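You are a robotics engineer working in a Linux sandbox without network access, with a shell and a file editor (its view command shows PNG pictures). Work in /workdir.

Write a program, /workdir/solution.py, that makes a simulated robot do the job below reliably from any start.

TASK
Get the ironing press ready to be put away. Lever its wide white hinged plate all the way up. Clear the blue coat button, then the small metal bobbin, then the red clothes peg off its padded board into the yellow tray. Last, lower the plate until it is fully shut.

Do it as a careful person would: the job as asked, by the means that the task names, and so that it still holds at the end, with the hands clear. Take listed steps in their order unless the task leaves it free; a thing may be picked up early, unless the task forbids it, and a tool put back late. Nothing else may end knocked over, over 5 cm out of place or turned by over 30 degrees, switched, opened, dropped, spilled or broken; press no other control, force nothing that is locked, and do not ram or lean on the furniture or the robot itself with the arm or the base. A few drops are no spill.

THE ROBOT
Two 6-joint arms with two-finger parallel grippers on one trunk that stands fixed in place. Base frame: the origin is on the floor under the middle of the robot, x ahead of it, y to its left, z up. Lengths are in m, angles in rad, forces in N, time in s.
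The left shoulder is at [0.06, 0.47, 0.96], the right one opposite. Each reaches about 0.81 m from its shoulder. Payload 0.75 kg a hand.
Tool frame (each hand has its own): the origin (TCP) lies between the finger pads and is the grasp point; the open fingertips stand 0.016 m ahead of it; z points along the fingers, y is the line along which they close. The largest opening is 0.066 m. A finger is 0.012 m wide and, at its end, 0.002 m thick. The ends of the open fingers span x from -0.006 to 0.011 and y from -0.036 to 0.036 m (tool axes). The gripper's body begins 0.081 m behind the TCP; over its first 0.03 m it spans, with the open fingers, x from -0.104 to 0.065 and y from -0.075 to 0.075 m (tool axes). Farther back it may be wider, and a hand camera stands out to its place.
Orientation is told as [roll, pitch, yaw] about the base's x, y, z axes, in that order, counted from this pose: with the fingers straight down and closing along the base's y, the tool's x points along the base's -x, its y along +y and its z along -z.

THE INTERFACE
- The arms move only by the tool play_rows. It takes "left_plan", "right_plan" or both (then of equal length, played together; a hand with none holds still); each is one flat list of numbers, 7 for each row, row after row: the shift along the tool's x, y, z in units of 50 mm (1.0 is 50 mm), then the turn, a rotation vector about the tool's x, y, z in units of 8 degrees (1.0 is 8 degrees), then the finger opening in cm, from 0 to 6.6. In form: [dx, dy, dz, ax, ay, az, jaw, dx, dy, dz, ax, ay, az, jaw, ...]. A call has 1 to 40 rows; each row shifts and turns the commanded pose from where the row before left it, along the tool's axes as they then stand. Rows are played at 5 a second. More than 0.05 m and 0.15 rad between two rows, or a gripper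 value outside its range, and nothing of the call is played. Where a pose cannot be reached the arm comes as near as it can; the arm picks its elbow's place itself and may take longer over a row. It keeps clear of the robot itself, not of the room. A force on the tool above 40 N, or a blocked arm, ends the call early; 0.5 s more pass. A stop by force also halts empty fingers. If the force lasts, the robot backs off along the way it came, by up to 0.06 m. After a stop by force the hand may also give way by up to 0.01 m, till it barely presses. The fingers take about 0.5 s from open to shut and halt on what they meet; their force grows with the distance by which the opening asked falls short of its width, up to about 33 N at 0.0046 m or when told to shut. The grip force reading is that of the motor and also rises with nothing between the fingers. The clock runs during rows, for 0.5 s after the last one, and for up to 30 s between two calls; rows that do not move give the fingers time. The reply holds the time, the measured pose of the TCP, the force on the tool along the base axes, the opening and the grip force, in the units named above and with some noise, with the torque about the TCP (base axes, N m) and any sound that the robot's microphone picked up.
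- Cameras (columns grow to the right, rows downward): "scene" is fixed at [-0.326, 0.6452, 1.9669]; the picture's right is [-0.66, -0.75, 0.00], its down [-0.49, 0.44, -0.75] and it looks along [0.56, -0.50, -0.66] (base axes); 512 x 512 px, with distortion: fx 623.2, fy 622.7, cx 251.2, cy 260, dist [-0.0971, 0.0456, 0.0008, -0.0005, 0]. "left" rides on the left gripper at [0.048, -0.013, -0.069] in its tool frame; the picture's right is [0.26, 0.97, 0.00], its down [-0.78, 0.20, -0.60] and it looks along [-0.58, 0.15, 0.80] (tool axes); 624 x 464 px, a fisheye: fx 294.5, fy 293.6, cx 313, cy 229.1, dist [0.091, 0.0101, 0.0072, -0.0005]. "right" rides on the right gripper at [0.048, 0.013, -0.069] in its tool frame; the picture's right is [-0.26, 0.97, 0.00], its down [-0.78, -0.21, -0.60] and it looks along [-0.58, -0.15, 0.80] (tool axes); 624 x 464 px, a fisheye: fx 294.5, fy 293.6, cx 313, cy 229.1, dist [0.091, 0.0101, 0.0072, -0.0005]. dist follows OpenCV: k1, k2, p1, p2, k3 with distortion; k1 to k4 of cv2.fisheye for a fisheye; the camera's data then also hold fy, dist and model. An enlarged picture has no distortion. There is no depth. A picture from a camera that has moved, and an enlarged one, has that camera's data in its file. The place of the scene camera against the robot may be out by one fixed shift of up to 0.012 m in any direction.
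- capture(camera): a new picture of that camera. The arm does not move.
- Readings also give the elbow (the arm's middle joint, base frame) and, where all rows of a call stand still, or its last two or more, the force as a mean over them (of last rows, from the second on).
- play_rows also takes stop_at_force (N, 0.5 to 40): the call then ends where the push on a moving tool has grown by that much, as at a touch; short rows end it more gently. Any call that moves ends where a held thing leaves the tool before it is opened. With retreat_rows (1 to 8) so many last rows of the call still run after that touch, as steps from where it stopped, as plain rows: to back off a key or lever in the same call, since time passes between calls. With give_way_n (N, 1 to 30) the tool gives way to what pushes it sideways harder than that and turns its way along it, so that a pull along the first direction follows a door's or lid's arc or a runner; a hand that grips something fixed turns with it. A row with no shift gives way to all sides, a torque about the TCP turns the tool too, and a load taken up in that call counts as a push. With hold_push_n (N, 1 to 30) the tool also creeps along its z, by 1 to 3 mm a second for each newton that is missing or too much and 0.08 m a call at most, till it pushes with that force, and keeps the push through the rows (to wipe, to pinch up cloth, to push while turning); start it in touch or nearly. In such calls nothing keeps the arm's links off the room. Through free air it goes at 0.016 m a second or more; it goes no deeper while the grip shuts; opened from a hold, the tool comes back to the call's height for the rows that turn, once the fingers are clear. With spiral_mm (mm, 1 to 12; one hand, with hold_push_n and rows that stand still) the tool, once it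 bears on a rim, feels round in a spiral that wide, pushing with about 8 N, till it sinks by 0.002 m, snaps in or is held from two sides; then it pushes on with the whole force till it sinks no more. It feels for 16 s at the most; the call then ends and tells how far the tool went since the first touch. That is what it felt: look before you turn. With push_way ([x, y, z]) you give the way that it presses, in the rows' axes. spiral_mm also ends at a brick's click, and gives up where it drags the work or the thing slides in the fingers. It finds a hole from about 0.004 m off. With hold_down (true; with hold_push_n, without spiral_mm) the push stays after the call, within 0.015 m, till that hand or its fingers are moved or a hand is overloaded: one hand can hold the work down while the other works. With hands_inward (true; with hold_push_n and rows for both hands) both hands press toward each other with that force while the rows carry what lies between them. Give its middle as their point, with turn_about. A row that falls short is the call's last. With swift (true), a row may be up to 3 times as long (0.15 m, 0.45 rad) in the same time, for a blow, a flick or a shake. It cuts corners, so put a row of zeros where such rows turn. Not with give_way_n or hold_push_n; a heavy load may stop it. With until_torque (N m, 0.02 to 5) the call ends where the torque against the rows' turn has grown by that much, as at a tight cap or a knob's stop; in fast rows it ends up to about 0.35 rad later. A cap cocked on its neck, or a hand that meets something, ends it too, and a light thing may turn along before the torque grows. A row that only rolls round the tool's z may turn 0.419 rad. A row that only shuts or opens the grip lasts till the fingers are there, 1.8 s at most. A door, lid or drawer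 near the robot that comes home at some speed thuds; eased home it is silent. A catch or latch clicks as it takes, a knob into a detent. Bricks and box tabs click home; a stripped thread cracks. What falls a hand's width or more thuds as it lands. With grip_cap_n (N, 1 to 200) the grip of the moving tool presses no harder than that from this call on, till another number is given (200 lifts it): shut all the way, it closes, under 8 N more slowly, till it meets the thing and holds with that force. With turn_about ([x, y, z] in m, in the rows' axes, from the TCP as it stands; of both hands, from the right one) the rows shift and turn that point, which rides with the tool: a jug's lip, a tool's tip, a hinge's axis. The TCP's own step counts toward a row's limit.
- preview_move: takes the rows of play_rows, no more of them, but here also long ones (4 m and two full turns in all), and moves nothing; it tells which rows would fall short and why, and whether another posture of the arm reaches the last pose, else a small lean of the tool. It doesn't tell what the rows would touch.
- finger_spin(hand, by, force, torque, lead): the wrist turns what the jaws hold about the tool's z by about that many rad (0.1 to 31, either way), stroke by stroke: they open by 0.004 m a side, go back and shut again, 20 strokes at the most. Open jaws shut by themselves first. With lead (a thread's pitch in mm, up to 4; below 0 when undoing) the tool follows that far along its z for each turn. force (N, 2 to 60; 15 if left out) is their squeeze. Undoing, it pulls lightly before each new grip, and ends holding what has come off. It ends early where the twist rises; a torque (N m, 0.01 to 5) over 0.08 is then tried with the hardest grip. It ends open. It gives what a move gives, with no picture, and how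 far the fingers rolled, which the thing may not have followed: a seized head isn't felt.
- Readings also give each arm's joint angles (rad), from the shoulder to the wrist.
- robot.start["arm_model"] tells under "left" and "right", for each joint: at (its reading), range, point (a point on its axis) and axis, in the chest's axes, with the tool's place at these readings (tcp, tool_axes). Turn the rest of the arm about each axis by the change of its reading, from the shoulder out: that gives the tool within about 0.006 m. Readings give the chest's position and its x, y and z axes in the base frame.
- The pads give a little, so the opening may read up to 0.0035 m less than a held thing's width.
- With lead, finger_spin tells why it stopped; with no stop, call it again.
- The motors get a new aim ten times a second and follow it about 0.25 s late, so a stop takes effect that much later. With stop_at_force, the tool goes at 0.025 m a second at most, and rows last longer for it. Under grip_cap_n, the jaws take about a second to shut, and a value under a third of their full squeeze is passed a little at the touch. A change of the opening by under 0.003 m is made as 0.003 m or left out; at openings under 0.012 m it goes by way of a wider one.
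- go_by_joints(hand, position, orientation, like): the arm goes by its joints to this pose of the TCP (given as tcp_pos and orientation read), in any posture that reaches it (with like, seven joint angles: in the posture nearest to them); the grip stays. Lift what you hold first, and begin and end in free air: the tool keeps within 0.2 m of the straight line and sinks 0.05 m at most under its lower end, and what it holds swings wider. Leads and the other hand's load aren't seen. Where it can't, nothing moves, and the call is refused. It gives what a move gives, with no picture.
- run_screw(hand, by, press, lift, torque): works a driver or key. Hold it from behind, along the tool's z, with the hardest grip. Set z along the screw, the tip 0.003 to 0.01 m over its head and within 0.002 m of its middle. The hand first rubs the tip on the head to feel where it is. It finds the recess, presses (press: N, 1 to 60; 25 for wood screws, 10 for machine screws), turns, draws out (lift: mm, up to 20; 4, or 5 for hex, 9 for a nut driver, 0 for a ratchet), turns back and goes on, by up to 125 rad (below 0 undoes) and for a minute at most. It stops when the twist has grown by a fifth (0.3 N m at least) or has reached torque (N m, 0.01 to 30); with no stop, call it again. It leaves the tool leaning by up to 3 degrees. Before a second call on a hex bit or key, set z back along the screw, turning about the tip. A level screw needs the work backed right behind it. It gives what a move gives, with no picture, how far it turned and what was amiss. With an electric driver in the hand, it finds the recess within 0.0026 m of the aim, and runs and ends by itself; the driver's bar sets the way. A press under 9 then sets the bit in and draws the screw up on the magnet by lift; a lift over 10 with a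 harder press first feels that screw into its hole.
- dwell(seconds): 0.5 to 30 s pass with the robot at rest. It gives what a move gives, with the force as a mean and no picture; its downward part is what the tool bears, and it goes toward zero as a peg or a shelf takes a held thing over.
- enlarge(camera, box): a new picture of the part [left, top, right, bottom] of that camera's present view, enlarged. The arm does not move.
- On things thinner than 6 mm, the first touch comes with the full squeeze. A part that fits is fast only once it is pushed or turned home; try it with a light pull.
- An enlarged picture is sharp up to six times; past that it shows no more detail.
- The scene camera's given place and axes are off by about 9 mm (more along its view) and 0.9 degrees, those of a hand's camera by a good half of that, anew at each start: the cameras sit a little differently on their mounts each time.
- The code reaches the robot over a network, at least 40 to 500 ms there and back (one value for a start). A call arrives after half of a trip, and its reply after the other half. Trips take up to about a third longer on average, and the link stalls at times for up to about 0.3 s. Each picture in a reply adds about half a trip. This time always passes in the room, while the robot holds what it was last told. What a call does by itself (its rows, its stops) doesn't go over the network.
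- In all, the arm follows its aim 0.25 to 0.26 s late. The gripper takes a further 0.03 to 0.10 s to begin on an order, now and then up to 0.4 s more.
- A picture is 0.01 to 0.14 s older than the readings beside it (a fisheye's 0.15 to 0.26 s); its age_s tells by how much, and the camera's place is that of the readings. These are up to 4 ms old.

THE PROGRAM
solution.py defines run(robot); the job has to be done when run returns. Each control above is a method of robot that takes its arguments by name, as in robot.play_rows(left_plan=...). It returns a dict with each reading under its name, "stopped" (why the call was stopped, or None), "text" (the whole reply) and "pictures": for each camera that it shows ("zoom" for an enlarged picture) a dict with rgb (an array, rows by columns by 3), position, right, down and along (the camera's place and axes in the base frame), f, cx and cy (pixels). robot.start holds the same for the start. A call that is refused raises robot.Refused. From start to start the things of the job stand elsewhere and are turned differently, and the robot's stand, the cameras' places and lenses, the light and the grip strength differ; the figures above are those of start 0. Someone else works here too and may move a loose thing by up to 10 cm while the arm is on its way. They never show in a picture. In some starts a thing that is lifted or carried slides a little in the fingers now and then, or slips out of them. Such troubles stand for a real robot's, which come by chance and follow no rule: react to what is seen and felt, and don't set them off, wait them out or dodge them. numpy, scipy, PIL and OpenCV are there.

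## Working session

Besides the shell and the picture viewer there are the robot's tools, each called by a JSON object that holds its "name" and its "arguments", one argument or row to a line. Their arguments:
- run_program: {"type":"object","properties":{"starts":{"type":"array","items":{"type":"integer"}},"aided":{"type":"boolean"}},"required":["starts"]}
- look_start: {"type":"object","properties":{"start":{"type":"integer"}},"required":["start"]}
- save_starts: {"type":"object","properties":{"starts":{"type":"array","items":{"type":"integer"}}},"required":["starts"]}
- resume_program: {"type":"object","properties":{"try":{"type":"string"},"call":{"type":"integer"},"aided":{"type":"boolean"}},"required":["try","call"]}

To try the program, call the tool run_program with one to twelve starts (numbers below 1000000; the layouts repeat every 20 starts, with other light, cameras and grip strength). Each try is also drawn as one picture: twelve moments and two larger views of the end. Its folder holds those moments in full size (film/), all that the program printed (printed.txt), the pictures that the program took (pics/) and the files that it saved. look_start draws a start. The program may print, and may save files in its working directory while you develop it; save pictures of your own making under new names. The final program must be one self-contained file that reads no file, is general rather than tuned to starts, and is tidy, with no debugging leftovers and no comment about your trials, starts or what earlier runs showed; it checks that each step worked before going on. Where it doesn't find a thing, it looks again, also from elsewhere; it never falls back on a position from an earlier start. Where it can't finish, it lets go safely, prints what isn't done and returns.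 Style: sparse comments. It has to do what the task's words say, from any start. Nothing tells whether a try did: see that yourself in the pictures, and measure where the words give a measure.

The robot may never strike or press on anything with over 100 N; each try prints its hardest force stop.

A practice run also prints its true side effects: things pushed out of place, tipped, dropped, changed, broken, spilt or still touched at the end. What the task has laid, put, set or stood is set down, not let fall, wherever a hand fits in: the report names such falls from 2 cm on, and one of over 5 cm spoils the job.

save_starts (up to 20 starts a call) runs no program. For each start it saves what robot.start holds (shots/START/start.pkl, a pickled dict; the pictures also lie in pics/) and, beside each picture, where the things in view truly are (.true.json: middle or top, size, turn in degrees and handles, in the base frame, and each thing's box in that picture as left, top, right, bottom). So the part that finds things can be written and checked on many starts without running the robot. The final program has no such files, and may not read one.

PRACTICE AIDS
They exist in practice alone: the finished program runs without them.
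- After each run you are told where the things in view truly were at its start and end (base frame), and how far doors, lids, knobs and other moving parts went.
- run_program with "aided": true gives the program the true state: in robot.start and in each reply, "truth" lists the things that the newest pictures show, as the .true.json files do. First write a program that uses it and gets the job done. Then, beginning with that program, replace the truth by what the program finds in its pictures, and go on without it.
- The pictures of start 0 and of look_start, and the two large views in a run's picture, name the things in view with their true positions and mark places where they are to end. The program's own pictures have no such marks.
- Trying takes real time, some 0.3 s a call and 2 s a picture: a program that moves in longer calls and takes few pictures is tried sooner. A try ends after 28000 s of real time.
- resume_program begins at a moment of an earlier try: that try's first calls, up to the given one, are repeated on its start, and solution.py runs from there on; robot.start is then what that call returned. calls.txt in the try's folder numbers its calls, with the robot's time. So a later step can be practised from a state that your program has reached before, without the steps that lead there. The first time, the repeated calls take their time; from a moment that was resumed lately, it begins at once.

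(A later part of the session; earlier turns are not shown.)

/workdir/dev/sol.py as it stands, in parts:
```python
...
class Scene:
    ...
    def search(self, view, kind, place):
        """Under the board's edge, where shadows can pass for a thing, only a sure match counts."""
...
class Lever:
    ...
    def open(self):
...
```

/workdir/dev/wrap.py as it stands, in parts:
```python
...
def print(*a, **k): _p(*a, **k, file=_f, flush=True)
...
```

{"name": "run_program", "arguments": {
  "starts": [90,47,48,45],
  "aided": true
}}

```text
start 90: the program ran to its end; ended at 481 s after 295 calls; force stops 1, the hardest at 40 N; side effects: none; picture: runs/048_start90/film.png
truly, at the start (base frame, m): ironing press plate middle [0.59, 0.01, 0.998], turned to 25.0 degrees (shut 0.0, open 60.0); coat button middle [0.52, 0.03, 0.887], turned 90.0 degrees; battery tray middle [0.39, 0.21, 0.811], turned 90.0 degrees; empty bobbin middle [0.51, 0.11, 0.891], turned 90.0 degrees; clothes peg middle [0.495, 0.2, 0.89], turned 90.0 degrees; sewing machine stitch dial middle [0.548, 0.58, 1.0], turned to 0.0 degrees (shut 0.0, open 180.0); sewing machine handwheel middle [0.62, 0.518, 1.02], turned to 0.0 degrees (shut 0.0, open 360.0); red thread spool middle [0.64, 0.58, 1.106], turned 90.0 degrees; sewing machine run switch middle [0.547, 0.58, 0.905], turned to -0.0 degrees (shut 0.0, open 50.0); bobbin winder spindle middle [0.63, 0.7, 1.083], turned to 0.0 degrees (shut 0.0, open 360.0); sewing machine winder switch middle [0.62, 0.76, 1.093], turned to -0.0 degrees (shut 0.0, open 50.0)
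truly, at the end (base frame, m): ironing press plate middle [0.586, 0.01, 0.921], turned to -0.0 degrees (shut 0.0, open 60.0); coat button middle [0.409, 0.25, 0.806], turned 107.0 degrees; battery tray middle [0.384, 0.22, 0.811], turned 89.0 degrees; empty bobbin middle [0.405, 0.197, 0.81], turned 92.0 degrees; clothes peg middle [0.378, 0.232, 0.809], turned 95.0 degrees; ironing press heat dial middle [0.477, 0.14, 0.834], turned to 0.0 degrees (shut 0.0, open 180.0)
truly, parts that move: ironing press plate turns from 0 (shut) to 60 (open) degrees: 25 at the start, -0 to 60 on the way, -0 at the end; sewing machine stitch dial turns from 0 (shut) to 180 (open) degrees: 0 at the start, 0 to 0 on the way, 0 at the end; sewing machine handwheel turns from 0 (shut) to 360 (open) degrees: 0 at the start, 0 to 0 on the way, 0 at the end; sewing machine run switch turns from 0 (shut) to 50 (open) degrees: -0 at the start, -0 to -0 on the way, -0 at the end; bobbin winder spindle turns from 0 (shut) to 360 (open) degrees: 0 at the start, 0 to 0 on the way, 0 at the end; sewing machine winder switch turns from 0 (shut) to 50 (open) degrees: -0 at the start, -0 to -0 on the way, -0 at the end; ironing press heating shoe turns from -2 (shut) to 2 (open) degrees: 0.7 at the start, 0 to 1.4 on the way, 0 at the end; ironing press heat dial turns from 0 (shut) to 180 (open) degrees: 0 at the start, 0 to 0 on the way, 0 at the end

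start 47: the program ran to its end; ended at 100 s after 66 calls; force stops 0; side effects: none; picture: runs/048_start47/film.png
truly, at the start (base frame, m): ironing press plate middle [0.54, 0.01, 0.998], turned to 25.0 degrees (shut 0.0, open 60.0); coat button middle [0.47, 0.03, 0.887], turned 90.0 degrees; battery tray middle [0.318, 0.179, 0.811], turned 91.0 degrees; empty bobbin middle [0.46, 0.11, 0.891], turned 90.0 degrees; clothes peg middle [0.445, 0.2, 0.89], turned 90.0 degrees; sewing machine stitch dial middle [0.498, 0.58, 1.0], turned to 0.0 degrees (shut 0.0, open 180.0); sewing machine handwheel middle [0.57, 0.518, 1.02], turned to 0.0 degrees (shut 0.0, open 360.0); red thread spool middle [0.59, 0.58, 1.106], turned 90.0 degrees; sewing machine run switch middle [0.497, 0.58, 0.905], turned to -0.0 degrees (shut 0.0, open 50.0); sewing machine middle [0.545, 0.76, 0.97], turned -90.0 degrees
truly, at the end (base frame, m): ironing press plate middle [0.598, 0.01, 1.086], turned to 59.9 degrees (shut 0.0, open 60.0); coat button middle [0.413, 0.074, 0.802], turned 135.0 degrees; battery tray middle [0.318, 0.179, 0.811], turned 91.0 degrees; empty bobbin middle [0.46, 0.11, 0.891], turned 90.0 degrees; clothes peg middle [0.445, 0.2, 0.89], turned 90.0 degrees; ironing press heat dial middle [0.427, 0.14, 0.834], turned to 0.0 degrees (shut 0.0, open 180.0); ironing press heating shoe middle [0.569, 0.01, 1.076], turned to 1.1 degrees (shut -2.0, open 2.0); sewing machine handwheel middle [0.57, 0.518, 1.02], turned to 0.0 degrees (shut 0.0, open 360.0); ironing press middle [0.57, 0.01, 0.875], turned -90.0 degrees; sewing machine run switch middle [0.497, 0.58, 0.905], turned to -0.0 degrees (shut 0.0, open 50.0); right sewing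 drawer middle [0.456, 0.05, 0.684], slid to 0.0 (shut 0.0, open 0.32)
truly, parts that move: ironing press plate turns from 0 (shut) to 60 (open) degrees: 25 at the start, 25 to 60 on the way, 59.9 at the end; sewing machine stitch dial turns from 0 (shut) to 180 (open) degrees: 0 at the start, 0 to 0 on the way, 0 at the end; sewing machine handwheel turns from 0 (shut) to 360 (open) degrees: 0 at the start, 0 to 0 on the way, 0 at the end; sewing machine run switch turns from 0 (shut) to 50 (open) degrees: -0 at the start, -0 to -0 on the way, -0 at the end; ironing press heating shoe turns from -2 (shut) to 2 (open) degrees: 0.7 at the start, 0.6 to 1.1 on the way, 1.1 at the end; ironing press heat dial turns from 0 (shut) to 180 (open) degrees: 0 at the start, 0 to 0 on the way, 0 at the end; right sewing drawer slides from 0 (shut) to 320 (open) mm: 0 at the start, 0 to 0 on the way, 0 at the end

start 48: the program ran to its end; ended at 281 s after 171 calls; force stops 0; side effects: none; picture: runs/048_start48/film.png
truly, at the start (base frame, m): ironing press plate middle [0.59, -0.04, 0.998], turned to 25.0 degrees (shut 0.0, open 60.0); coat button middle [0.52, -0.02, 0.887], turned 90.0 degrees; battery tray middle [0.376, 0.127, 0.811], turned 91.0 degrees; empty bobbin middle [0.51, 0.06, 0.891], turned 90.0 degrees; clothes peg middle [0.495, 0.15, 0.89], turned 90.0 degrees; sewing machine stitch dial middle [0.548, 0.53, 1.0], turned to 0.0 degrees (shut 0.0, open 180.0); sewing machine handwheel middle [0.62, 0.468, 1.02], turned to 0.0 degrees (shut 0.0, open 360.0); red thread spool middle [0.64, 0.53, 1.106], turned 90.0 degrees; sewing machine run switch middle [0.547, 0.53, 0.905], turned to -0.0 degrees (shut 0.0, open 50.0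); bobbin winder spindle middle [0.63, 0.65, 1.083], turned to 0.0 degrees (shut 0.0, open 360.0); sewing machine winder switch middle [0.62, 0.71, 1.093], turned to -0.0 degrees (shut 0.0, open 50.0); sewing machine middle [0.595, 0.71, 0.97], turned -90.0 degrees
truly, at the end (base frame, m): ironing press plate middle [0.586, -0.04, 0.921], turned to -0.0 degrees (shut 0.0, open 60.0); coat button middle [0.403, 0.102, 0.806], turned 90.0 degrees; battery tray middle [0.383, 0.135, 0.811], turned 93.0 degrees; empty bobbin middle [0.4, 0.16, 0.81], turned 93.0 degrees; clothes peg middle [0.368, 0.135, 0.809], turned 89.0 degrees
truly, parts that move: ironing press plate turns from 0 (shut) to 60 (open) degrees: 25 at the start, -0 to 60 on the way, -0 at the end; sewing machine stitch dial turns from 0 (shut) to 180 (open) degrees: 0 at the start, 0 to 0 on the way, 0 at the end; sewing machine handwheel turns from 0 (shut) to 360 (open) degrees: 0 at the start, 0 to 0 on the way, 0 at the end; sewing machine run switch turns from 0 (shut) to 50 (open) degrees: -0 at the start, -0 to -0 on the way, -0 at the end; bobbin winder spindle turns from 0 (shut) to 360 (open) degrees: 0 at the start, 0 to 0 on the way, 0 at the end; sewing machine winder switch turns from 0 (shut) to 50 (open) degrees: -0 at the start, -0 to -0 on the way, -0 at the end; ironing press heating shoe turns from -2 (shut) to 2 (open) degrees: 0.7 at the start, -0 to 1.2 on the way, -0 at the end; right sewing drawer slides from 0 (shut) to 320 (open) mm: 0 at the start, 0 to 0 on the way, 0 at the end

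start 45: the program ran to its end; ended at 309 s after 184 calls; force stops 1, the hardest at 40 N; side effects: none; picture: runs/048_start45/film.png
truly, at the start (base frame, m): ironing press plate middle [0.59, -0.09, 0.998], turned to 25.0 degrees (shut 0.0, open 60.0); coat button middle [0.52, -0.07, 0.887], turned 90.0 degrees; battery tray middle [0.374, 0.211, 0.811], turned -88.0 degrees; empty bobbin middle [0.51, 0.01, 0.891], turned 90.0 degrees; clothes peg middle [0.495, 0.1, 0.89], turned 90.0 degrees; sewing machine stitch dial middle [0.548, 0.48, 1.0], turned to 0.0 degrees (shut 0.0, open 180.0); red thread spool middle [0.64, 0.48, 1.106], turned 90.0 degrees; sewing machine handwheel middle [0.62, 0.418, 1.02], turned to 0.0 degrees (shut 0.0, open 360.0); sewing machine run switch middle [0.547, 0.48, 0.905], turned to -0.0 degrees (shut 0.0, open 50.0); bobbin winder spindle middle [0.63, 0.6, 1.083], turned to 0.0 degrees (shut 0.0, open 360.0); sewing machine winder switch middle [0.62, 0.66, 1.093], turned to -0.0 degrees (shut 0.0, open 50.0); sewing machine middle [0.595, 0.66, 0.97], turned -90.0 degrees
truly, at the end (base frame, m): ironing press plate middle [0.586, -0.09, 0.921], turned to -0.0 degrees (shut 0.0, open 60.0); coat button middle [0.386, 0.242, 0.806], turned 171.0 degrees; battery tray middle [0.369, 0.214, 0.811], turned -89.0 degrees; empty bobbin middle [0.389, 0.192, 0.81], turned 95.0 degrees; clothes peg middle [0.356, 0.218, 0.809], turned 96.0 degrees
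truly, parts that move: ironing press plate turns from 0 (shut) to 60 (open) degrees: 25 at the start, -0 to 60 on the way, -0 at the end; sewing machine stitch dial turns from 0 (shut) to 180 (open) degrees: 0 at the start, 0 to 0 on the way, 0 at the end; sewing machine handwheel turns from 0 (shut) to 360 (open) degrees: 0 at the start, 0 to 0 on the way, 0 at the end; sewing machine run switch turns from 0 (shut) to 50 (open) degrees: -0 at the start, -0 to -0 on the way, -0 at the end; bobbin winder spindle turns from 0 (shut) to 360 (open) degrees: 0 at the start, 0 to 0 on the way, 0 at the end; sewing machine winder switch turns from 0 (shut) to 50 (open) degrees: -0 at the start, -0 to -0 on the way, -0 at the end; ironing press heating shoe turns from -2 (shut) to 2 (open) degrees: 0.7 at the start, 0 to 1.2 on the way, 0 at the end; ironing press heat dial turns from 0 (shut) to 180 (open) degrees: 0 at the start, 0 to 0 on the way, 0 at the end
```

```bash
cd /workdir; cp dev/solution_045.py solution.py
for s in 47 90; do echo "== $s"; awk '/INJECT under/{p=1} p' runs/048_start$s/log.txt | grep -v "tray \[\|metal bobbin\|red clothes\|^press\|view (" | cut -c1-150 | head -62; done
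```

```text
== 47
INJECT under [-125.1   63.   -85. ] -3.1825071589140244 52.0
      touch 0.008 [ 3.2  0.9 -0.4] tip -0.3 [ 3.4 -8.9  7.5]
INJECT landed True [ 3.4 -8.9  7.5]
      blue coat button None None true [-117.   64.  -83.]
      blue coat button [-116.6   63.2  -85. ] 0.70 on the table yaw 0 true [-117.   64.  -83.]
== 90
INJECT under [-133.6   68.1  -85. ] -1.0194628377644426 48.0
   RESYNC left [ -1.1  21.3 -17.9 -38.2  -7.1  54.9]
      touch 0.008 [ 2.1 -0.1  1. ] tip 0.8 [-5.   1.9 16.8]
INJECT landed True [-5.   1.9 16.8]
   RESYNC left [ -8.2  36.2 -51.5 -12.8  32.9 -19.3]
      blue coat button None None true [-128.   68.  -83.]
      blue coat button [-128.2   67.9  -85. ] 0.85 on the table yaw 0 true [-128.   68.  -83.]
blue coat button left -1 52 3.5
   RESYNC left [ 19.4 -19.7  18.9   0.2  12.6  50.4]
   hover (np.int64(8), np.float64(0.37235385347201827)) [1.06, 0.58, 1.68, -1.22, 0.83, 1.96]
      blue coat button [-128.2   69.4  -85. ] 0.96 on the table yaw 0 true [-128.   68.  -83.]
      touch 0.008 [ 0.4 -0.3  2.2] tip 1.9 [ 3.1 -4.  10.3]
      blue coat button None None true [-128.   68.  -83.]
      blue coat button [-131.2   69.5  -85. ] 0.96 on the table yaw 0 true [-128.   68.  -83.]
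   landed: along -3.4 across 0.0 miss [ 0.4 -0.1  0. ]
      touch 0.008 [-0.8 -0.5 -0.1] tip -0.4 [  6.6 -10.6   8.9]
      blue coat button [-133.2   68.5  -85. ] 0.48 on the table yaw 0 true [-128.   68.  -83.]
      blue coat button [-133.2   68.5  -85. ] 0.48 on the table yaw 0 true [-128.   68.  -83.]
   landed: along -1.0 across -0.4 miss [-1.  -0.6  0. ]
   width 0.0203
   RESYNC left [-13.9  19.6 -20.  -31.2  -1.3 -56.4]
      tray there? [-3.7  3.8  0. ] 0.32 0.32
      touch 0.008 [ 2.9 -1.6  0.7] tip 0.7 [ 0.3  2.  15.7]
   down True 0.0203 [0.87, 0.48, 1.92, -0.91, 0.95, 2.15]
   yellow 0.93 of 35
      blue coat button [-164.3  230.1  -81. ] 0.83 in the tray yaw 0 true [-164.  230.  -79.]
      blue coat button [-164.3  230.1  -81. ] 0.82 in the tray yaw 0 true [-164.  230.  -79.]
   hover (np.int64(22), np.float64(1.1153542016384967)) [0.67, 0.72, 0.91, 0.04, 1.35, -0.02]
      NOT ABOVE [9.7 2.9 0.8] [-21.1 -57.9  74.8  24.2 -46.8   4. ]
      blue coat button [-164.3  229.6  -81. ] 0.82 in the tray yaw 0 true [-164.  230.  -79.]
   RESYNC left [ -2.4 -38.8  59.4   1.8 -14.4   8.2]
   hover (np.int64(14), np.float64(0.665320412287881)) [0.72, 0.67, 1.03, -0.11, 1.28, 0.59]
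      touch 0.008 [3.6 4.5 1.7] tip 1.1 [-13.7  10.7   2. ]
   landed: along -4.1 across -8.8 miss [3.9 5.  0. ]
      touch 0.008 [-0.3  5.3  0.4] tip 0.2 [15.1 -9.6 16.5]
   landed: along 2.6 across -2.5 miss [-2.2  2.9  0. ]
      touch 0.008 [-4.3  0.6 -0.1] tip -0.0 [-6.5  3.9 10.8]
   landed: along 4.3 across 6.6 miss [-5.3 -3.3  0. ]
      touch 0.008 [-2.9  0.9 -0.2] tip -0.2 [ 4.3 -5.5 15. ]
   landed: along 0.6 across -2.6 miss [-1.2 -1.3  0. ]
   width 0.0199
      tray there? [18.8  1.3  0. ] 0.32 0.30
      touch 0.008 [-3.2  6.4  0.7] tip 0.7 [ 10.9 -11.5  18. ]
   down True 0.0195 [0.71, 0.43, 1.84, -0.19, 0.7, 0.73]
   yellow 1.00 of 25
      blue coat button [-172.1  238.9  -81. ] 0.82 in the tray yaw 0 true [-172.  238.  -79.]
      blue coat button [-171.6  238.9  -81. ] 0.83 in the tray yaw 0 true [-172.  238.  -79.]
   hover (np.int64(26), np.float64(0.7546792455845512)) [0.48, 0.52, 1.27, 0.22, 1.33, -1.13]
      touch 0.008 [-1.2  0.3  0.5] tip 0.4 [-9.5  2.3 11.2]
   landed: along 1.2 across 1.1 miss [-1.1  0.7  0. ]
   width 0.0133
      tray there? [-1.2 -1.2  0. ] 0.32 0.31
      touch 0.008 [1.8 7.1 0.9] tip 1.0 [  7.8 -10.3  16.7]
   down True 0.0133 [0.59, 0.38, 1.9, 0.17, 0.84, -0.96]
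   yellow 1.00 of 5
      blue coat button [-172.1  240.4  -81. ] 0.84 in the tray yaw 0 true [-171.  240.  -79.]
      blue coat button [-172.1  240.7  -81. ] 0.84 in the tray yaw 0 true [-171.  240.  -79.]
      blue coat button [-171.9  240.2  -81. ] 0.83 in the tray yaw 0 true [-171.  240.  -79.]
grip 1.12 held 59.4 true 58.9 F [-8 -6  1] w 0.0125 1.25 bz 0.806
grip 1.12 held 58.9 true 58.9 F [3 1 0] w 0.0156 1.34 bz 0.806
   look: expected 60.0 seen 59.5 true 58.9 tipped 0.04 score 0.95
   shift [ 2.4 68.4  4. ]
```

```bash
cd /workdir; for s in 45 48; do echo "== $s"; awk '/INJECT under/{p=1} p' runs/048_start$s/log.txt | grep -v "tray \[\|metal bobbin\|red clothes\|^press\|view (" | cut -c1-150 | head -34; grep -n -B3 STOP runs/048_start$s/log.txt | cut -c1-150; done; grep -n -B3 STOP runs/048_start90/log.txt | cut -c1-150
```

```text
== 45
INJECT under [-127.7   46.   -85. ] -7.690952892554076 52.0
      touch 0.008 [ 1.3 -1.7  1.4] tip 1.4 [-3.4  8.1  8.1]
INJECT landed True [-3.4  8.1  8.1]
      blue coat button None None true [-127.   45.  -83.]
      blue coat button [-126.6   44.5  -85. ] 0.84 on the table yaw 0 true [-127.   45.  -83.]
blue coat button left -8 52 4.7
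   hover (np.int64(9), np.float64(1.372713341639981)) [1.19, 0.85, 1.16, -1.05, 0.92, 1.65]
      blue coat button [-123.2   47.5  -85. ] 0.94 on the table yaw 0 true [-127.   45.  -83.]
      touch 0.008 [-1.1  0.1  2.1] tip 2.0 [-1.3 -1.8 11.2]
      blue coat button None None true [-127.   45.  -83.]
      blue coat button [-127.7   47.4  -85. ] 0.94 on the table yaw 0 true [-127.   45.  -83.]
   landed: along -2.8 across -0.9 miss [-1.6  0.5  0. ]
      touch 0.008 [-1.7  0.7 -0.2] tip -0.3 [-1.1 -0.7 10. ]
      blue coat button [-132.7   47.3  -85. ] 0.36 on the table yaw 0 true [-127.   45.  -83.]
      blue coat button [-132.7   47.3  -85. ] 0.36 on the table yaw 0 true [-127.   45.  -83.]
   landed: along -4.0 across -1.0 miss [-0.9  0.5  0. ]
      touch 0.008 [-0.4 -0.4  0.3] tip 0.3 [-4.1  8.4  9.1]
      blue coat button None None true [-127.   45.  -83.]
      blue coat button [-127.7   47.4  -85. ] 0.94 on the table yaw 0 true [-127.   45.  -83.]
   landed: along 4.0 across 1.4 miss [ 0.9 -0.9  0. ]
      touch 0.008 [1.6 0.5 0.2] tip 0.2 [-7.6 16.7  9.4]
      blue coat button None None true [-127.   45.  -83.]
      blue coat button [-128.2   47.4  -85. ] 0.94 on the table yaw 0 true [-127.   45.  -83.]
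   landed: along -2.8 across -0.9 miss [2.4 0.5 0. ]
   width 0.0203
      tray there? [-5.   2.5  0. ] 0.46 0.46
      touch 0.008 [ 0.1 -1.2  1.5] tip 1.5 [ 0.8  0.2 15.4]
   down True 0.0203 [0.87, 0.42, 1.96, -0.76, 0.87, 2.05]
   yellow 0.99 of 33
      blue coat button None None true [-188.  330.  -79.]
      blue coat button [-188.9  332.   -81. ] 0.81 in the tray yaw 0 true [-188.  330.  -79.]
      blue coat button None None true [-188.  330.  -79.]
   hover (np.int64(26), np.float64(0.8985922162421047)) [0.8, 0.78, 0.88, -0.01, 0.99, 0.01]
      touch 0.008 [-0.2 -0.1  1.8] tip 1.7 [ 8.6 -9.2  9.9]
31-   look: expected 60.9 seen 61.4 true 60.0 tipped -0.02 score 1.41
32-goal 62.4 push 12.5 sw 1.16 held 61.7 true 60.0 F [-30  -6  -8] w 0.0129 1.43 bz 0.887
33-   look: expected 61.4 seen 61.4 true 60.0 tipped -0.01 score 1.39
34:  [37] STOP stopped in row 3 (right hand): the force on the tool passed its limit at 40 N (the readings are from after the stop); the commanded pos
== 48
INJECT under [-124.7   49.9  -85. ] -4.438889563450172 52.0
      touch 0.008 [2.2 0.2 1.5] tip 1.5 [-7.4 12.8 12.2]
INJECT landed True [-7.4 12.8 12.2]
      blue coat button None None true [-123.   49.  -83.]
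      blue coat button [-123.2   50.   -85. ] 0.85 on the table yaw 0 true [-123.   49.  -83.]
blue coat button left -4 52 5.4
   hover (np.int64(2), np.float64(0.7149810255416279)) [1.14, 0.71, 1.45, -1.12, 0.83, 1.81]
      blue coat button [-121.8   53.5  -85. ] 0.95 on the table yaw 0 true [-123.   49.  -83.]
      touch 0.008 [1.6 1.3 0.3] tip 0.3 [-9.5 11.1 11.5]
      blue coat button None None true [-123.   49.  -83.]
      blue coat button [-122.8   53.5  -85. ] 0.95 on the table yaw 0 true [-123.   49.  -83.]
   landed: along -2.4 across -1.5 miss [1.5 1.4 0. ]
      touch 0.008 [-0.1 -2.  -0.4] tip -0.4 [-2.9  8.5  8.4]
      blue coat button None None true [-123.   49.  -83.]
      blue coat button [-122.3   53.5  -85. ] 0.95 on the table yaw 0 true [-123.   49.  -83.]
   landed: along 0.9 across 2.8 miss [-0.7 -2.7  0. ]
   width 0.0203
      tray there? [-1.2 -1.2  0. ] 0.44 0.44
      touch 0.008 [ 0.5 -0.9  0.5] tip 0.5 [ 3.3 -2.4 11.2]
   down True 0.0203 [0.84, 0.48, 1.79, 0.02, 0.42, 0.02]
   yellow 1.00 of 32
      blue coat button [-181.5  136.3  -81. ] 0.81 in the tray yaw 0 true [-181.  137.  -79.]
      blue coat button [-181.5  137.   -81. ] 0.82 in the tray yaw 0 true [-181.  137.  -79.]
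   hover (np.int64(20), np.float64(0.7362283728316406)) [0.73, 0.71, 0.97, 0.04, 1.09, -0.0]
      touch 0.008 [ 1.5 -0.7  1.7] tip 1.4 [ 12.9 -12.   17.9]
   landed: along -1.4 across -1.2 miss [ 1.4 -0.5  0. ]
   width 0.0203
      tray there? [1.3 1.3 0. ] 0.45 0.45
      touch 0.008 [ 1.1 -0.3  0.4] tip 0.4 [ 1.6 -3.  12.3]
   down True 0.0187 [0.8, 0.44, 1.83, -0.18, 0.6, 0.66]
   yellow 1.00 of 31
      blue coat button [-178.6  143.5  -81. ] 0.84 in the tray yaw 0 true [-178.  144.  -79.]
      blue coat button [-178.6  143.3  -81. ] 0.82 in the tray yaw 0 true [-178.  144.  -79.]
   hover (np.int64(29), np.float64(0.5024579561577306)) [0.57, 0.56, 1.19, 0.22, 1.27, -1.08]
28-   look: expected 59.9 seen 61.0 true 59.3 tipped 0.03 score 0.67
29-goal 60.6 push 14.5 sw 1.18 held 60.3 true 60.0 F [-32 -16 -13] w 0.0113 1.12 bz 0.887
30-   look: expected 61.0 seen 61.6 true 60.0 tipped 0.06 score 0.64
31:  [35] STOP stopped in row 3 (right hand): the force on the tool passed its limit at 40 N (the readings are from after the stop); the commanded pos
```

```bash
cd /workdir; cat runs/048_start47/log.txt | tail -3 | cut -c1-200; echo; awk '/^grip/{n++} n>=2' runs/048_start90/log.txt | grep -v "tray \[\|metal bobbin\|red clothes\|blue coat\|view (" | tail -n +1 | cut -c1-120 | awk '/down True 0.0133/{p=1} p' | head -110
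```

```text
      red clothes peg [-83.7 191.    0. ] 0.69 on the board yaw 88 true [-85. 190.   5.]
      blue coat button [-116.6   63.2  -85. ] 0.70 on the table yaw 0 true [-117.   64.  -83.]
Stopped because the blue coat button lies out of reach. Not done: put the blue coat button into the tray; put the metal bobbin into the tray; put the red clothes peg into the tray; shut the plate.
```

```bash
cd /workdir; cat src/f_job.py
```

```text
GRIP_ASIDE, GRIP_DEPTH = -0.065, 0.004
BAR_WIDTH_AT_TCP, FINGER_TAPER = 0.0155, 0.21
ELBOW_STEP, SLACK = 0.0025, np.array([0.02, 0.015, 0.02, 0.12, 0.12, 0.12])
SWINGS = np.linspace(-0.2, 1.2, 15)


def stand_back(arm, height=1.2, inward=35 * DEG):
    y, lean = (0.2, 30) if arm.side > 0 else (-0.25, 35)
    arm.jaw = OPEN
    arm.go((np.array([0.25, y, height]), leaning(-arm.side * inward, lean * DEG)))


class Lever:
    """Moves the plate by its bar with one arm, while the other arm's camera watches."""

    def __init__(self, arm, watcher, press):
        self.arm, self.watcher, self.press = arm, watcher, press
        self.push, self.swing, self.tipped = 12.0, 0.0, 0.0

    def look(self, expected, calibrate=True):
        view, self.press.angle = self.watcher.view(), expected
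        if calibrate and expected > 30 * DEG:
            self.watcher.calibrate(view, self.press)
        angle = plate_angle([view], self.press, expected - 9 * DEG, expected + 9 * DEG)
        self.tipped = tipping(view, self.press)
        print('   look: expected %.1f seen %s true %s tipped %.2f score %.2f' % (expected / DEG, angle and round(angle / DEG, 1), self.arm.robot.truth.get('ironing press plate', {}).get('now'), self.tipped / DEG, plate_angle.score.max()))  #dbg
        self.press.angle = expected if angle is None else angle
        return angle is not None

    def handle_pose(self, angle, swing, depth=GRIP_DEPTH):
        """The tool on the bar. As swing grows, the wrist comes round towards the shoulder."""
        turn = rot(Y * (42 - 47 * swing) * DEG) @ rot(Z * (37 * swing - 10) * DEG)
        axes = self.press.axes @ turn @ np.array([-Y, -Z, X]).T
        return self.press.from_plate(BAR + GRIP_ASIDE * Y, angle) + depth * axes[:, 2], axes

    def stretch(self, angle, swing):
        return np.linalg.norm(self.arm.to_wrist(self.handle_pose(angle, swing)))

    def swing_for(self, angle, stretch):
        return np.interp(-stretch, [-self.stretch(angle, swing) for swing in SWINGS], SWINGS)

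    def bar_depth(self):
        """The fingers taper, so their opening tells how deep the bar lies between them."""
        return (BAR_WIDTH_AT_TCP - self.arm.width) / FINGER_TAPER

    def held_bar(self):
        tcp, axes = self.arm.pose
        return tcp - np.clip(self.bar_depth(), -0.01, 0.025) * axes[:, 2]

    def report(self, tag):  #dbg
        print(tag, 'held %.1f true %s' % (self.press.angle_at(self.held_bar()) / DEG, self.arm.robot.truth.get('ironing press plate', {}).get('now')), 'F', np.round(self.arm.force).astype(int), 'w', self.arm.width, '%.2f' % self.arm.angles[2], 'bz', self.arm.robot.truth.get('coat button', {}).get('centre', [0] * 3)[2])  #dbg
  #dbg
    def take_handle(self, stretch):
        """Grip the bar; tell whether that worked."""
        arm, angle = self.arm, self.press.angle
        self.swing = self.swing_for(angle, stretch)
        axes = self.handle_pose(angle, self.swing)[1]
        clear = -0.009 * (axes[:, 1] @ self.press.axes @ rot(Y * angle) @ X) * axes[:, 1]
        arm.jaw, depth = 0.056, GRIP_DEPTH
        arm.go(shifted(self.handle_pose(angle, self.swing, -0.075), clear))
        if 10 * DEG < angle < 40 * DEG:
            arm.calibrate(arm.view(), self.press)
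        for _ in range(5):
            if not arm.go(shifted(self.handle_pose(angle, self.swing, depth), clear), step=0.015, within=0.005):
                return False
            arm.set_jaw(0.0, grip_cap_n=15)
            self.report('grip %.2f' % self.swing)  #dbg
            if 0.008 < arm.width < 0.02 and abs(self.bar_depth() - GRIP_DEPTH) < 0.007:
                break
            depth += 0.012 if arm.width < 0.008 else -0.012 if arm.width > 0.02 else GRIP_DEPTH - self.bar_depth()
            arm.set_jaw(0.045)
        else:
            return False
        arm.set_jaw(0.0, grip_cap_n=26)
        self.look(angle)
        print('   shift', (self.press.from_plate(BAR, self.press.angle) - self.held_bar()) * 1000)  #dbg
        for way in self.press.axes.T[[0, 2]]:
            arm.feel(way, way @ (self.press.from_plate(BAR, self.press.angle) - self.held_bar()), 0.001)
        return True

    def lift(self):
        """Lift with the elbow bending all the way, so that its friction takes from the force reading.

        The last degrees go in small, watched steps: at its stop the plate stalls or begins to tip the press.
        Tell whether it got there.
        """
        arm, angle, swing = self.arm, self.press.angle, self.swing
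        push, aside, seen, arrived, tips = 0.0, 0.0, None, False, []
        for _ in range(30):
            goal = angle + np.clip(PLATE_TRAVEL + 0.4 * DEG - (seen or angle), 0.8 * DEG, 3 * DEG) if push else angle
            stretch = self.stretch(angle, swing) - ELBOW_STEP * (0.4 if seen and goal - angle < DEG else 1)
            further = self.swing_for(goal, stretch)
            if further > 1.0 and angle < PLATE_TRAVEL - 4 * DEG:
                break
            offset = np.clip(difference(arm.pose, self.handle_pose(angle, swing)), -SLACK, SLACK)
            rows = line([angle, swing, push], [goal, min(further, 1.1), push or self.push], 6)[1:]
            done = arm.push([nudged(self.handle_pose(a, s), offset) for a, s, _ in rows],
                            [p * self.press.tangent(a) + aside * self.press.axes[:, 1] for a, _, p in rows])
            before, angle = angle, self.press.angle_at(self.held_bar())
            self.report('goal %.1f push %.1f sw %.2f' % (goal / DEG, rows[-1, 2], further))  #dbg
            if angle > PLATE_TRAVEL - 12 * DEG:
                was, seen = seen, self.look(seen or angle, seen is None) and self.press.angle
                tips.append(self.tipped)
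                tipped = self.tipped - min(tips[1:], default=np.inf) > 0.25 * DEG
                stalled = was and seen and seen - was < 0.25 * DEG and push > self.push + 0.8
                arrived = seen > PLATE_TRAVEL + (-4 if tipped else -1.5 if stalled else 3.5 if done else -0.3) * DEG
            too_far = angle > PLATE_TRAVEL + 5 * DEG or (seen and self.tipped > DEG)
            if arrived or too_far or not done or arm.width < 0.006:
                break
            if angle - before > 2 * DEG:
                self.push = push
            push = min(rows[-1, 2] + 1.5 * (goal - angle) / DEG, 32.0)
            swing = min(self.swing_for(angle, stretch), 1.1)
            aside = np.clip(aside + 0.4 * (arm.force @ self.press.axes[:, 1] - 20), 0, 8)
        arm.push([arm.pose], [0.3 * self.push * self.press.tangent(angle)])
        self.report('relaxed')  #dbg
        self.press.angle = min(seen or angle, PLATE_TRAVEL)
        return arrived

    def leave_handle(self, way):
        """Let go with the finger that could move the plate back the farther from the bar."""
        arm = self.arm
        arm.set_jaw(max(arm.jaw, 0.024))
        tcp, axes = arm.pose
        arm.jaw = 0.05
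        beside = tcp - way * 0.011 * axes[:, 1] - 0.01 * axes[:, 2]
        arm.go((beside, axes), step=0.005)
        arm.go((beside - 0.065 * axes[:, 2], axes), step=0.015)
        self.report('left')  #dbg
        stand_back(arm)

    def work(self, stretch, stroke, way):
        """Take the bar, make a stroke and let go, come what may; tell whether the stroke got to its end."""
        gripped = False
        try:
            gripped = self.take_handle(stretch)
            return gripped and stroke()
        finally:
            self.leave_handle(way if gripped else 0)

    def open(self):
        for attempt in range(6):
            arrived = self.work(min(0.546, self.stretch(PLATE_TRAVEL, 1.0) + 0.06), self.lift, 1)
            top = self.press.angle
            enough = top - 1 * DEG if arrived else PLATE_TRAVEL + (1.5 if attempt < 3 else -0.5) * DEG
            if self.look(top) and self.press.angle > enough:
                self.press.angle = min(self.press.angle, PLATE_TRAVEL)
                return
        raise Trouble("the plate would not go all the way up")

    def lower(self):
        """Lower the plate and press it onto the board; tell whether it came to rest there."""
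        arm, start, done = self.arm, self.press.angle, True
        way = line([start, self.swing], [3 * DEG, 0.25], int(start / DEG) + 8)[1:]
        for part in np.array_split(way, len(way) // 24 + 1):
            done = done and arm.play([arm.as_read(self.handle_pose(*point))[0] for point in part])
            self.report('down')  #dbg
        angle, push, rests = self.press.angle_at(self.held_bar()), 2.0, False
        for _ in range(16 if done else 0):
            offset = np.clip(difference(arm.pose, self.handle_pose(angle, 0.25)), -SLACK, SLACK)
            angles = np.linspace(angle, angle - 1 * DEG, 5)[1:]
            done = arm.push([nudged(self.handle_pose(a, 0.25), offset) for a in angles],
                            [-push * self.press.tangent(a) for a in angles])
            before, angle = angle, self.press.angle_at(self.held_bar())
            self.report('press %d' % push)  #dbg
            stalled = before - angle < 0.25 * DEG
            rests = not done or (stalled and push >= (max(self.push - 11, 5.0) if angle < 1.5 * DEG else 16.0))
            if rests:
                break
            push += 3.0 if stalled else 0.0
        arm.push([arm.pose], [-2 * self.press.tangent(angle)])
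        self.report('relaxed')  #dbg
        self.press.angle = max(angle, 0.0)
        return rests

    def shut(self):
        for _ in range(3):
            rests = self.work(max(0.51, self.stretch(self.press.angle, SWINGS[-1]) + 0.005), self.lower, -1)
            felt = self.press.angle
            self.look(felt)
            if rests and (felt + self.press.angle) / 2 < 1.5 * DEG:
                return
        raise Trouble("the plate would not shut fully")
```

```bash
cd /workdir; tail -n 150 runs/048_start90/log.txt | grep -v "tray \[\|metal bobbin\|red clothes\|blue coat\|view (" | cut -c1-125 | tail -n 128
```

```text
   hover (np.int64(24), np.float64(2.2269423747066517)) [0.94, 1.01, 0.52, -0.7, 1.38, 1.28]
      touch 0.008 [-0.   1.5  1.2] tip 1.1 [-4.6  4.4 15.3]
   landed: along -5.6 across -1.7 miss [1.  2.6 0. ]
      touch 0.008 [-2.1  0.4  0.3] tip 0.2 [-15.6  18.7  16.1]
   landed: along 2.8 across -0.6 miss [-2.4 -0.7  0. ]
      touch 0.008 [-0.4  1.7  0.1] tip 0.1 [-13.7  18.4  12.2]
   landed: along -0.8 across -0.1 miss [0.3 0.8 0. ]
   width 0.0203
INJECT under [-133.6   68.1  -85. ] -1.0194628377644426 48.0
   RESYNC left [ -1.1  21.3 -17.9 -38.2  -7.1  54.9]
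      touch 0.008 [ 2.1 -0.1  1. ] tip 0.8 [-5.   1.9 16.8]
INJECT landed True [-5.   1.9 16.8]
   RESYNC left [ -8.2  36.2 -51.5 -12.8  32.9 -19.3]
   RESYNC left [ 19.4 -19.7  18.9   0.2  12.6  50.4]
   hover (np.int64(8), np.float64(0.37235385347201827)) [1.06, 0.58, 1.68, -1.22, 0.83, 1.96]
      touch 0.008 [ 0.4 -0.3  2.2] tip 1.9 [ 3.1 -4.  10.3]
   landed: along -3.4 across 0.0 miss [ 0.4 -0.1  0. ]
      touch 0.008 [-0.8 -0.5 -0.1] tip -0.4 [  6.6 -10.6   8.9]
   landed: along -1.0 across -0.4 miss [-1.  -0.6  0. ]
   width 0.0203
   RESYNC left [-13.9  19.6 -20.  -31.2  -1.3 -56.4]
      tray there? [-3.7  3.8  0. ] 0.32 0.32
      touch 0.008 [ 2.9 -1.6  0.7] tip 0.7 [ 0.3  2.  15.7]
   down True 0.0203 [0.87, 0.48, 1.92, -0.91, 0.95, 2.15]
   yellow 0.93 of 35
   hover (np.int64(22), np.float64(1.1153542016384967)) [0.67, 0.72, 0.91, 0.04, 1.35, -0.02]
      NOT ABOVE [9.7 2.9 0.8] [-21.1 -57.9  74.8  24.2 -46.8   4. ]
   RESYNC left [ -2.4 -38.8  59.4   1.8 -14.4   8.2]
   hover (np.int64(14), np.float64(0.665320412287881)) [0.72, 0.67, 1.03, -0.11, 1.28, 0.59]
      touch 0.008 [3.6 4.5 1.7] tip 1.1 [-13.7  10.7   2. ]
   landed: along -4.1 across -8.8 miss [3.9 5.  0. ]
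      touch 0.008 [-0.3  5.3  0.4] tip 0.2 [15.1 -9.6 16.5]
   landed: along 2.6 across -2.5 miss [-2.2  2.9  0. ]
      touch 0.008 [-4.3  0.6 -0.1] tip -0.0 [-6.5  3.9 10.8]
   landed: along 4.3 across 6.6 miss [-5.3 -3.3  0. ]
      touch 0.008 [-2.9  0.9 -0.2] tip -0.2 [ 4.3 -5.5 15. ]
   landed: along 0.6 across -2.6 miss [-1.2 -1.3  0. ]
   width 0.0199
      tray there? [18.8  1.3  0. ] 0.32 0.30
      touch 0.008 [-3.2  6.4  0.7] tip 0.7 [ 10.9 -11.5  18. ]
   down True 0.0195 [0.71, 0.43, 1.84, -0.19, 0.7, 0.73]
   yellow 1.00 of 25
   hover (np.int64(26), np.float64(0.7546792455845512)) [0.48, 0.52, 1.27, 0.22, 1.33, -1.13]
      touch 0.008 [-1.2  0.3  0.5] tip 0.4 [-9.5  2.3 11.2]
   landed: along 1.2 across 1.1 miss [-1.1  0.7  0. ]
   width 0.0133
      tray there? [-1.2 -1.2  0. ] 0.32 0.31
      touch 0.008 [1.8 7.1 0.9] tip 1.0 [  7.8 -10.3  16.7]
   down True 0.0133 [0.59, 0.38, 1.9, 0.17, 0.84, -0.96]
   yellow 1.00 of 5
grip 1.12 held 59.4 true 58.9 F [-8 -6  1] w 0.0125 1.25 bz 0.806
grip 1.12 held 58.9 true 58.9 F [3 1 0] w 0.0156 1.34 bz 0.806
   look: expected 60.0 seen 59.5 true 58.9 tipped 0.04 score 0.95
   shift [ 2.4 68.4  4. ]
down held 41.7 true 41.3 F [10  9  5] w 0.0144 1.61 bz 0.806
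down held 23.7 true 23.5 F [ 0 -4  6] w 0.0144 1.71 bz 0.806
down held 4.7 true 4.3 F [ -4 -18   3] w 0.0137 1.65 bz 0.806
press 2 held 3.3 true 2.9 F [-2 -2  7] w 0.0137 1.65 bz 0.806
press 2 held 1.9 true 1.5 F [-2 -3  7] w 0.0137 1.66 bz 0.806
press 2 held 0.3 true -0.0 F [ -8 -16   6] w 0.0137 1.66 bz 0.806
press 2 held 0.2 true -0.0 F [-13 -21  14] w 0.0137 1.66 bz 0.806
press 5 held 0.2 true -0.0 F [-10  -6  18] w 0.0133 1.65 bz 0.806
relaxed held 0.3 true -0.0 F [ -4 -13   3] w 0.0133 1.65 bz 0.806
left held 2.8 true -0.0 F [ 4 14 -6] w 0.0503 1.72 bz 0.806
   look: expected 0.2 seen 1.1 true -0.0 tipped 0.00 score 1.17
Done: the button, the bobbin and the peg are in the tray, and the press is shut.
```

```bash
cd /workdir; awk '/INJECT under/{exit} {print}' runs/048_start90/log.txt | grep -v "tray \[\|metal bobbin\|red clothes\|view (\|guess" | cut -c1-130 | tail -n 95
```

```text
press [561.5  24.2 884.4] 1.0 25.2 [-7.4  4.7 11.1]
grip 0.05 held 24.7 true 24.7 F [ 8 17  6] w 0.014 1.11 bz 0.887
   look: expected 25.2 seen 24.8 true 24.6 tipped -0.19 score 1.01
   shift [-0.8 64.9  0.6]
goal 24.8 push 12.0 sw 0.06 held 24.8 true 24.6 F [ -7   0 -11] w 0.014 1.11 bz 0.887
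goal 27.8 push 12.0 sw 0.12 held 26.2 true 26.0 F [-5 19 -3] w 0.014 1.13 bz 0.887
goal 29.2 push 14.4 sw 0.16 held 28.7 true 28.5 F [-3 20 -3] w 0.014 1.13 bz 0.887
goal 31.7 push 15.1 sw 0.22 held 31.4 true 31.3 F [-4 16 -5] w 0.0137 1.13 bz 0.887
goal 34.4 push 15.6 sw 0.29 held 34.4 true 34.2 F [-2 23 -2] w 0.0137 1.14 bz 0.887
goal 37.4 push 15.6 sw 0.36 held 37.6 true 37.4 F [-1 20 -1] w 0.0133 1.14 bz 0.887
goal 40.6 push 15.3 sw 0.44 held 40.8 true 40.6 F [-10   7  -6] w 0.0133 1.14 bz 0.887
goal 43.8 push 15.1 sw 0.53 held 44.0 true 43.9 F [-2 19 -2] w 0.0129 1.14 bz 0.887
goal 47.0 push 14.8 sw 0.62 held 47.0 true 46.9 F [-9  7 -8] w 0.0125 1.14 bz 0.887
goal 50.0 push 14.7 sw 0.71 held 50.3 true 50.1 F [-2 17 -1] w 0.0125 1.15 bz 0.887
   look: expected 50.3 seen 51.6 true 50.2 tipped 0.04 score 0.89
goal 53.3 push 14.3 sw 0.83 held 53.4 true 53.2 F [ 0 17  0] w 0.0121 1.15 bz 0.887
   look: expected 51.6 seen 54.7 true 53.2 tipped 0.07 score 0.91
goal 56.4 push 14.2 sw 0.97 held 56.4 true 56.0 F [-5 12 -2] w 0.0121 1.17 bz 0.887
   look: expected 54.7 seen 57.6 true 56.0 tipped 0.08 score 0.90
goal 59.3 push 14.0 sw 1.16 held 58.9 true 58.4 F [-19  -4  -7] w 0.0117 1.18 bz 0.887
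   look: expected 57.6 seen 59.9 true 58.4 tipped 0.03 score 0.76
goal 59.7 push 14.6 sw 1.18 held 59.8 true 59.3 F [-28 -16 -14] w 0.0117 1.14 bz 0.887
   look: expected 59.9 seen 61.0 true 59.3 tipped 0.03 score 0.67
goal 60.6 push 14.5 sw 1.18 held 60.3 true 60.0 F [-32 -16 -13] w 0.0113 1.12 bz 0.887
   look: expected 61.0 seen 61.6 true 60.0 tipped 0.06 score 0.64
  [35] STOP stopped in row 3 (right hand): the force on the tool passed its limit at 40 N (the readings are from after the stop); 
goal 61.1 push 14.8 sw 1.18 held 60.4 true 60.0 F [2 2 3] w 0.0113 1.11 bz 0.887
   look: expected 61.6 seen 61.5 true 60.0 tipped 0.07 score 0.68
relaxed held 60.4 true 60.0 F [ 5  9 -1] w 0.0113 1.11 bz 0.887
left held 55.8 true 60.0 F [13 14  4] w 0.0503 1.48 bz 0.887
   look: expected 60.0 seen 61.4 true 60.0 tipped 0.04 score 1.60
      blue coat button [-58.1  13.2   0. ] 0.93 on the board yaw 0 true [-60.  20.   2.]
blue coat button left -44 20 0.3
   hover (np.int64(19), np.float64(1.6041876594571454)) [0.74, 0.93, 0.59, 0.04, 1.35, -0.03]
      blue coat button [-55.2  10.2   0. ] 0.85 on the board yaw 0 true [-60.  20.   2.]
   RESYNC left [  2.9 -53.2 113.6   1.1 -40.7   2.1]
      touch 0.008 [-1.6  0.4 10.9] tip 10.8 [-16.3  15.2   8.5]
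      blue coat button [-57.6  12.7   0. ] 0.93 on the board yaw 0 true [-60.  20.   2.]
blue coat button left -14 24 0.7
   hover (np.int64(5), np.float64(1.0994754489556915)) [0.82, 0.92, 0.62, -0.19, 1.3, 0.59]
      blue coat button [-51.1  15.1   0. ] 0.83 on the board yaw 0 true [-60.  20.   2.]
      touch 0.008 [ 0.2  1.  11.1] tip 11.0 [-8.7  8.8 17.6]
      blue coat button [-57.6  12.7   0. ] 0.93 on the board yaw 0 true [-60.  20.   2.]
blue coat button left -74 28 0.9
   hover (np.int64(10), np.float64(1.1361730316161276)) [0.66, 0.84, 0.81, 0.34, 1.19, -0.73]
      blue coat button [-59.8   1.3   0. ] 0.82 on the board yaw 0 true [-60.  20.   2.]
      touch 0.008 [ 1.4  1.4 11.8] tip 11.7 [ 19.5 -11.7  31.6]
      blue coat button [-57.2  12.    0. ] 0.93 on the board yaw 0 true [-60.  20.   2.]
blue coat button left -44 20 1.5
   RESYNC left [  0.4   7.5 -61.5   1.3  31.8   8.1]
   hover (np.int64(14), np.float64(1.4897386325873467)) [0.74, 0.92, 0.6, 0.05, 1.32, -0.03]
      blue coat button [-54.7   7.9   0. ] 0.83 on the board yaw 0 true [-60.  20.   2.]
      touch 0.008 [ 1.  -3.3 12.5] tip 12.4 [10.9 -7.9 20.1]
      blue coat button [-57.2  12.    0. ] 0.93 on the board yaw 0 true [-60.  20.   2.]
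blue coat button left -14 24 1.9
   hover (np.int64(8), np.float64(1.0388282825416226)) [0.8, 0.92, 0.61, -0.19, 1.29, 0.59]
      blue coat button [-53.1  14.4   0. ] 0.82 on the board yaw 0 true [-60.  20.   2.]
      touch 0.008 [ 1.1  1.6 12.4] tip 12.4 [-11.8  12.8  15.5]
      blue coat button [-57.2  12.    0. ] 0.92 on the board yaw 0 true [-60.  20.   2.]
blue coat button left -74 28 2.1
   hover (np.int64(7), np.float64(0.999073623876313)) [0.66, 0.83, 0.81, 0.34, 1.16, -0.73]
      blue coat button [-59.9   0.5   0. ] 0.80 on the board yaw 0 true [-60.  20.   2.]
      touch 0.008 [ 1.3  0.6 12.7] tip 12.7 [ 2.9  0.9 22.6]
      blue coat button [-57.7  11.5   0. ] 0.92 on the board yaw 0 true [-60.  20.   2.]
blue coat button left 16 44 2.1
   hover (np.int64(24), np.float64(2.2269423747066517)) [0.94, 1.01, 0.52, -0.7, 1.38, 1.28]
      blue coat button [-60.  22.   0.] 0.90 on the board yaw 0 true [-60.  20.   2.]
      touch 0.008 [-0.   1.5  1.2] tip 1.1 [-4.6  4.4 15.3]
      blue coat button [-64.   21.6   0. ] 0.88 on the board yaw 0 true [-60.  20.   2.]
      blue coat button [-64.   21.6   0. ] 0.88 on the board yaw 0 true [-60.  20.   2.]
   landed: along -5.6 across -1.7 miss [1.  2.6 0. ]
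      touch 0.008 [-2.1  0.4  0.3] tip 0.2 [-15.6  18.7  16.1]
      blue coat button [-63.5  21.1   0. ] 0.86 on the board yaw 0 true [-60.  20.   2.]
      blue coat button [-63.5  21.1   0. ] 0.86 on the board yaw 0 true [-60.  20.   2.]
   landed: along 2.8 across -0.6 miss [-2.4 -0.7  0. ]
      touch 0.008 [-0.4  1.7  0.1] tip 0.1 [-13.7  18.4  12.2]
      blue coat button [-64.   21.6   0. ] 0.88 on the board yaw 0 true [-60.  20.   2.]
      blue coat button [-64.   21.6   0. ] 0.88 on the board yaw 0 true [-60.  20.   2.]
   landed: along -0.8 across -0.1 miss [0.3 0.8 0. ]
   width 0.0203
```

```bash
cd /workdir
python - <<'E'
import glob,re
for f in sorted(glob.glob('/workdir/runs/0[2-4]*/log.txt')):
    L=open(f).read().split('\n'); tips=[]; armed=False
    for l in L:
        if l.startswith('   hover'): armed=True; tips.append(None)
        elif armed and 'NOT ABOVE' in l: tips[-1]='NA'; armed=False
        elif armed and 'touch 0.0' in l: tips[-1]=float(re.search(r'tip (\S+)',l).group(1))
        elif armed and ('landed' in l or 'set down' in l): armed=False
    if any(t=='NA' or (t is not None and abs(t)>6) for t in tips): print(f.split('/')[-2],tips)
E
ls runs/0[2-4]*/log.txt | wc -l; for d in runs/045_*; do echo -n "$(basename $d):$(wc -l < $d/calls.txt) "; done
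```

```text
022_start24 [7.0, 0.3, 0.3]
028_start47 [1.6, -0.9, -0.2, -12.6, None, None, None, -21.5, 1.2, None, -14.5, None]
030_start43 [None, 12.8, 8.7, 'NA', 2.0, 0.2, -0.8]
033_start58 [6.1, 0.3, 0.3]
042_start78 ['NA', 10.4, 8.5, 0.7, 6.6, -0.7]
042_start81 ['NA', 0.4, -0.7, -1.3]
048_start90 [10.8, 11.0, 11.7, 12.4, 12.4, 12.7, 1.1, 1.9, 'NA', 1.1, 0.4]
54
045_start88:151 045_start89:161 045_start90:103 045_start91:237 045_start92:152 045_start93:165 045_start94:154 045_start95:145 045_start96:144 045_start97:146 045_start98:165 045_start99:150 
```

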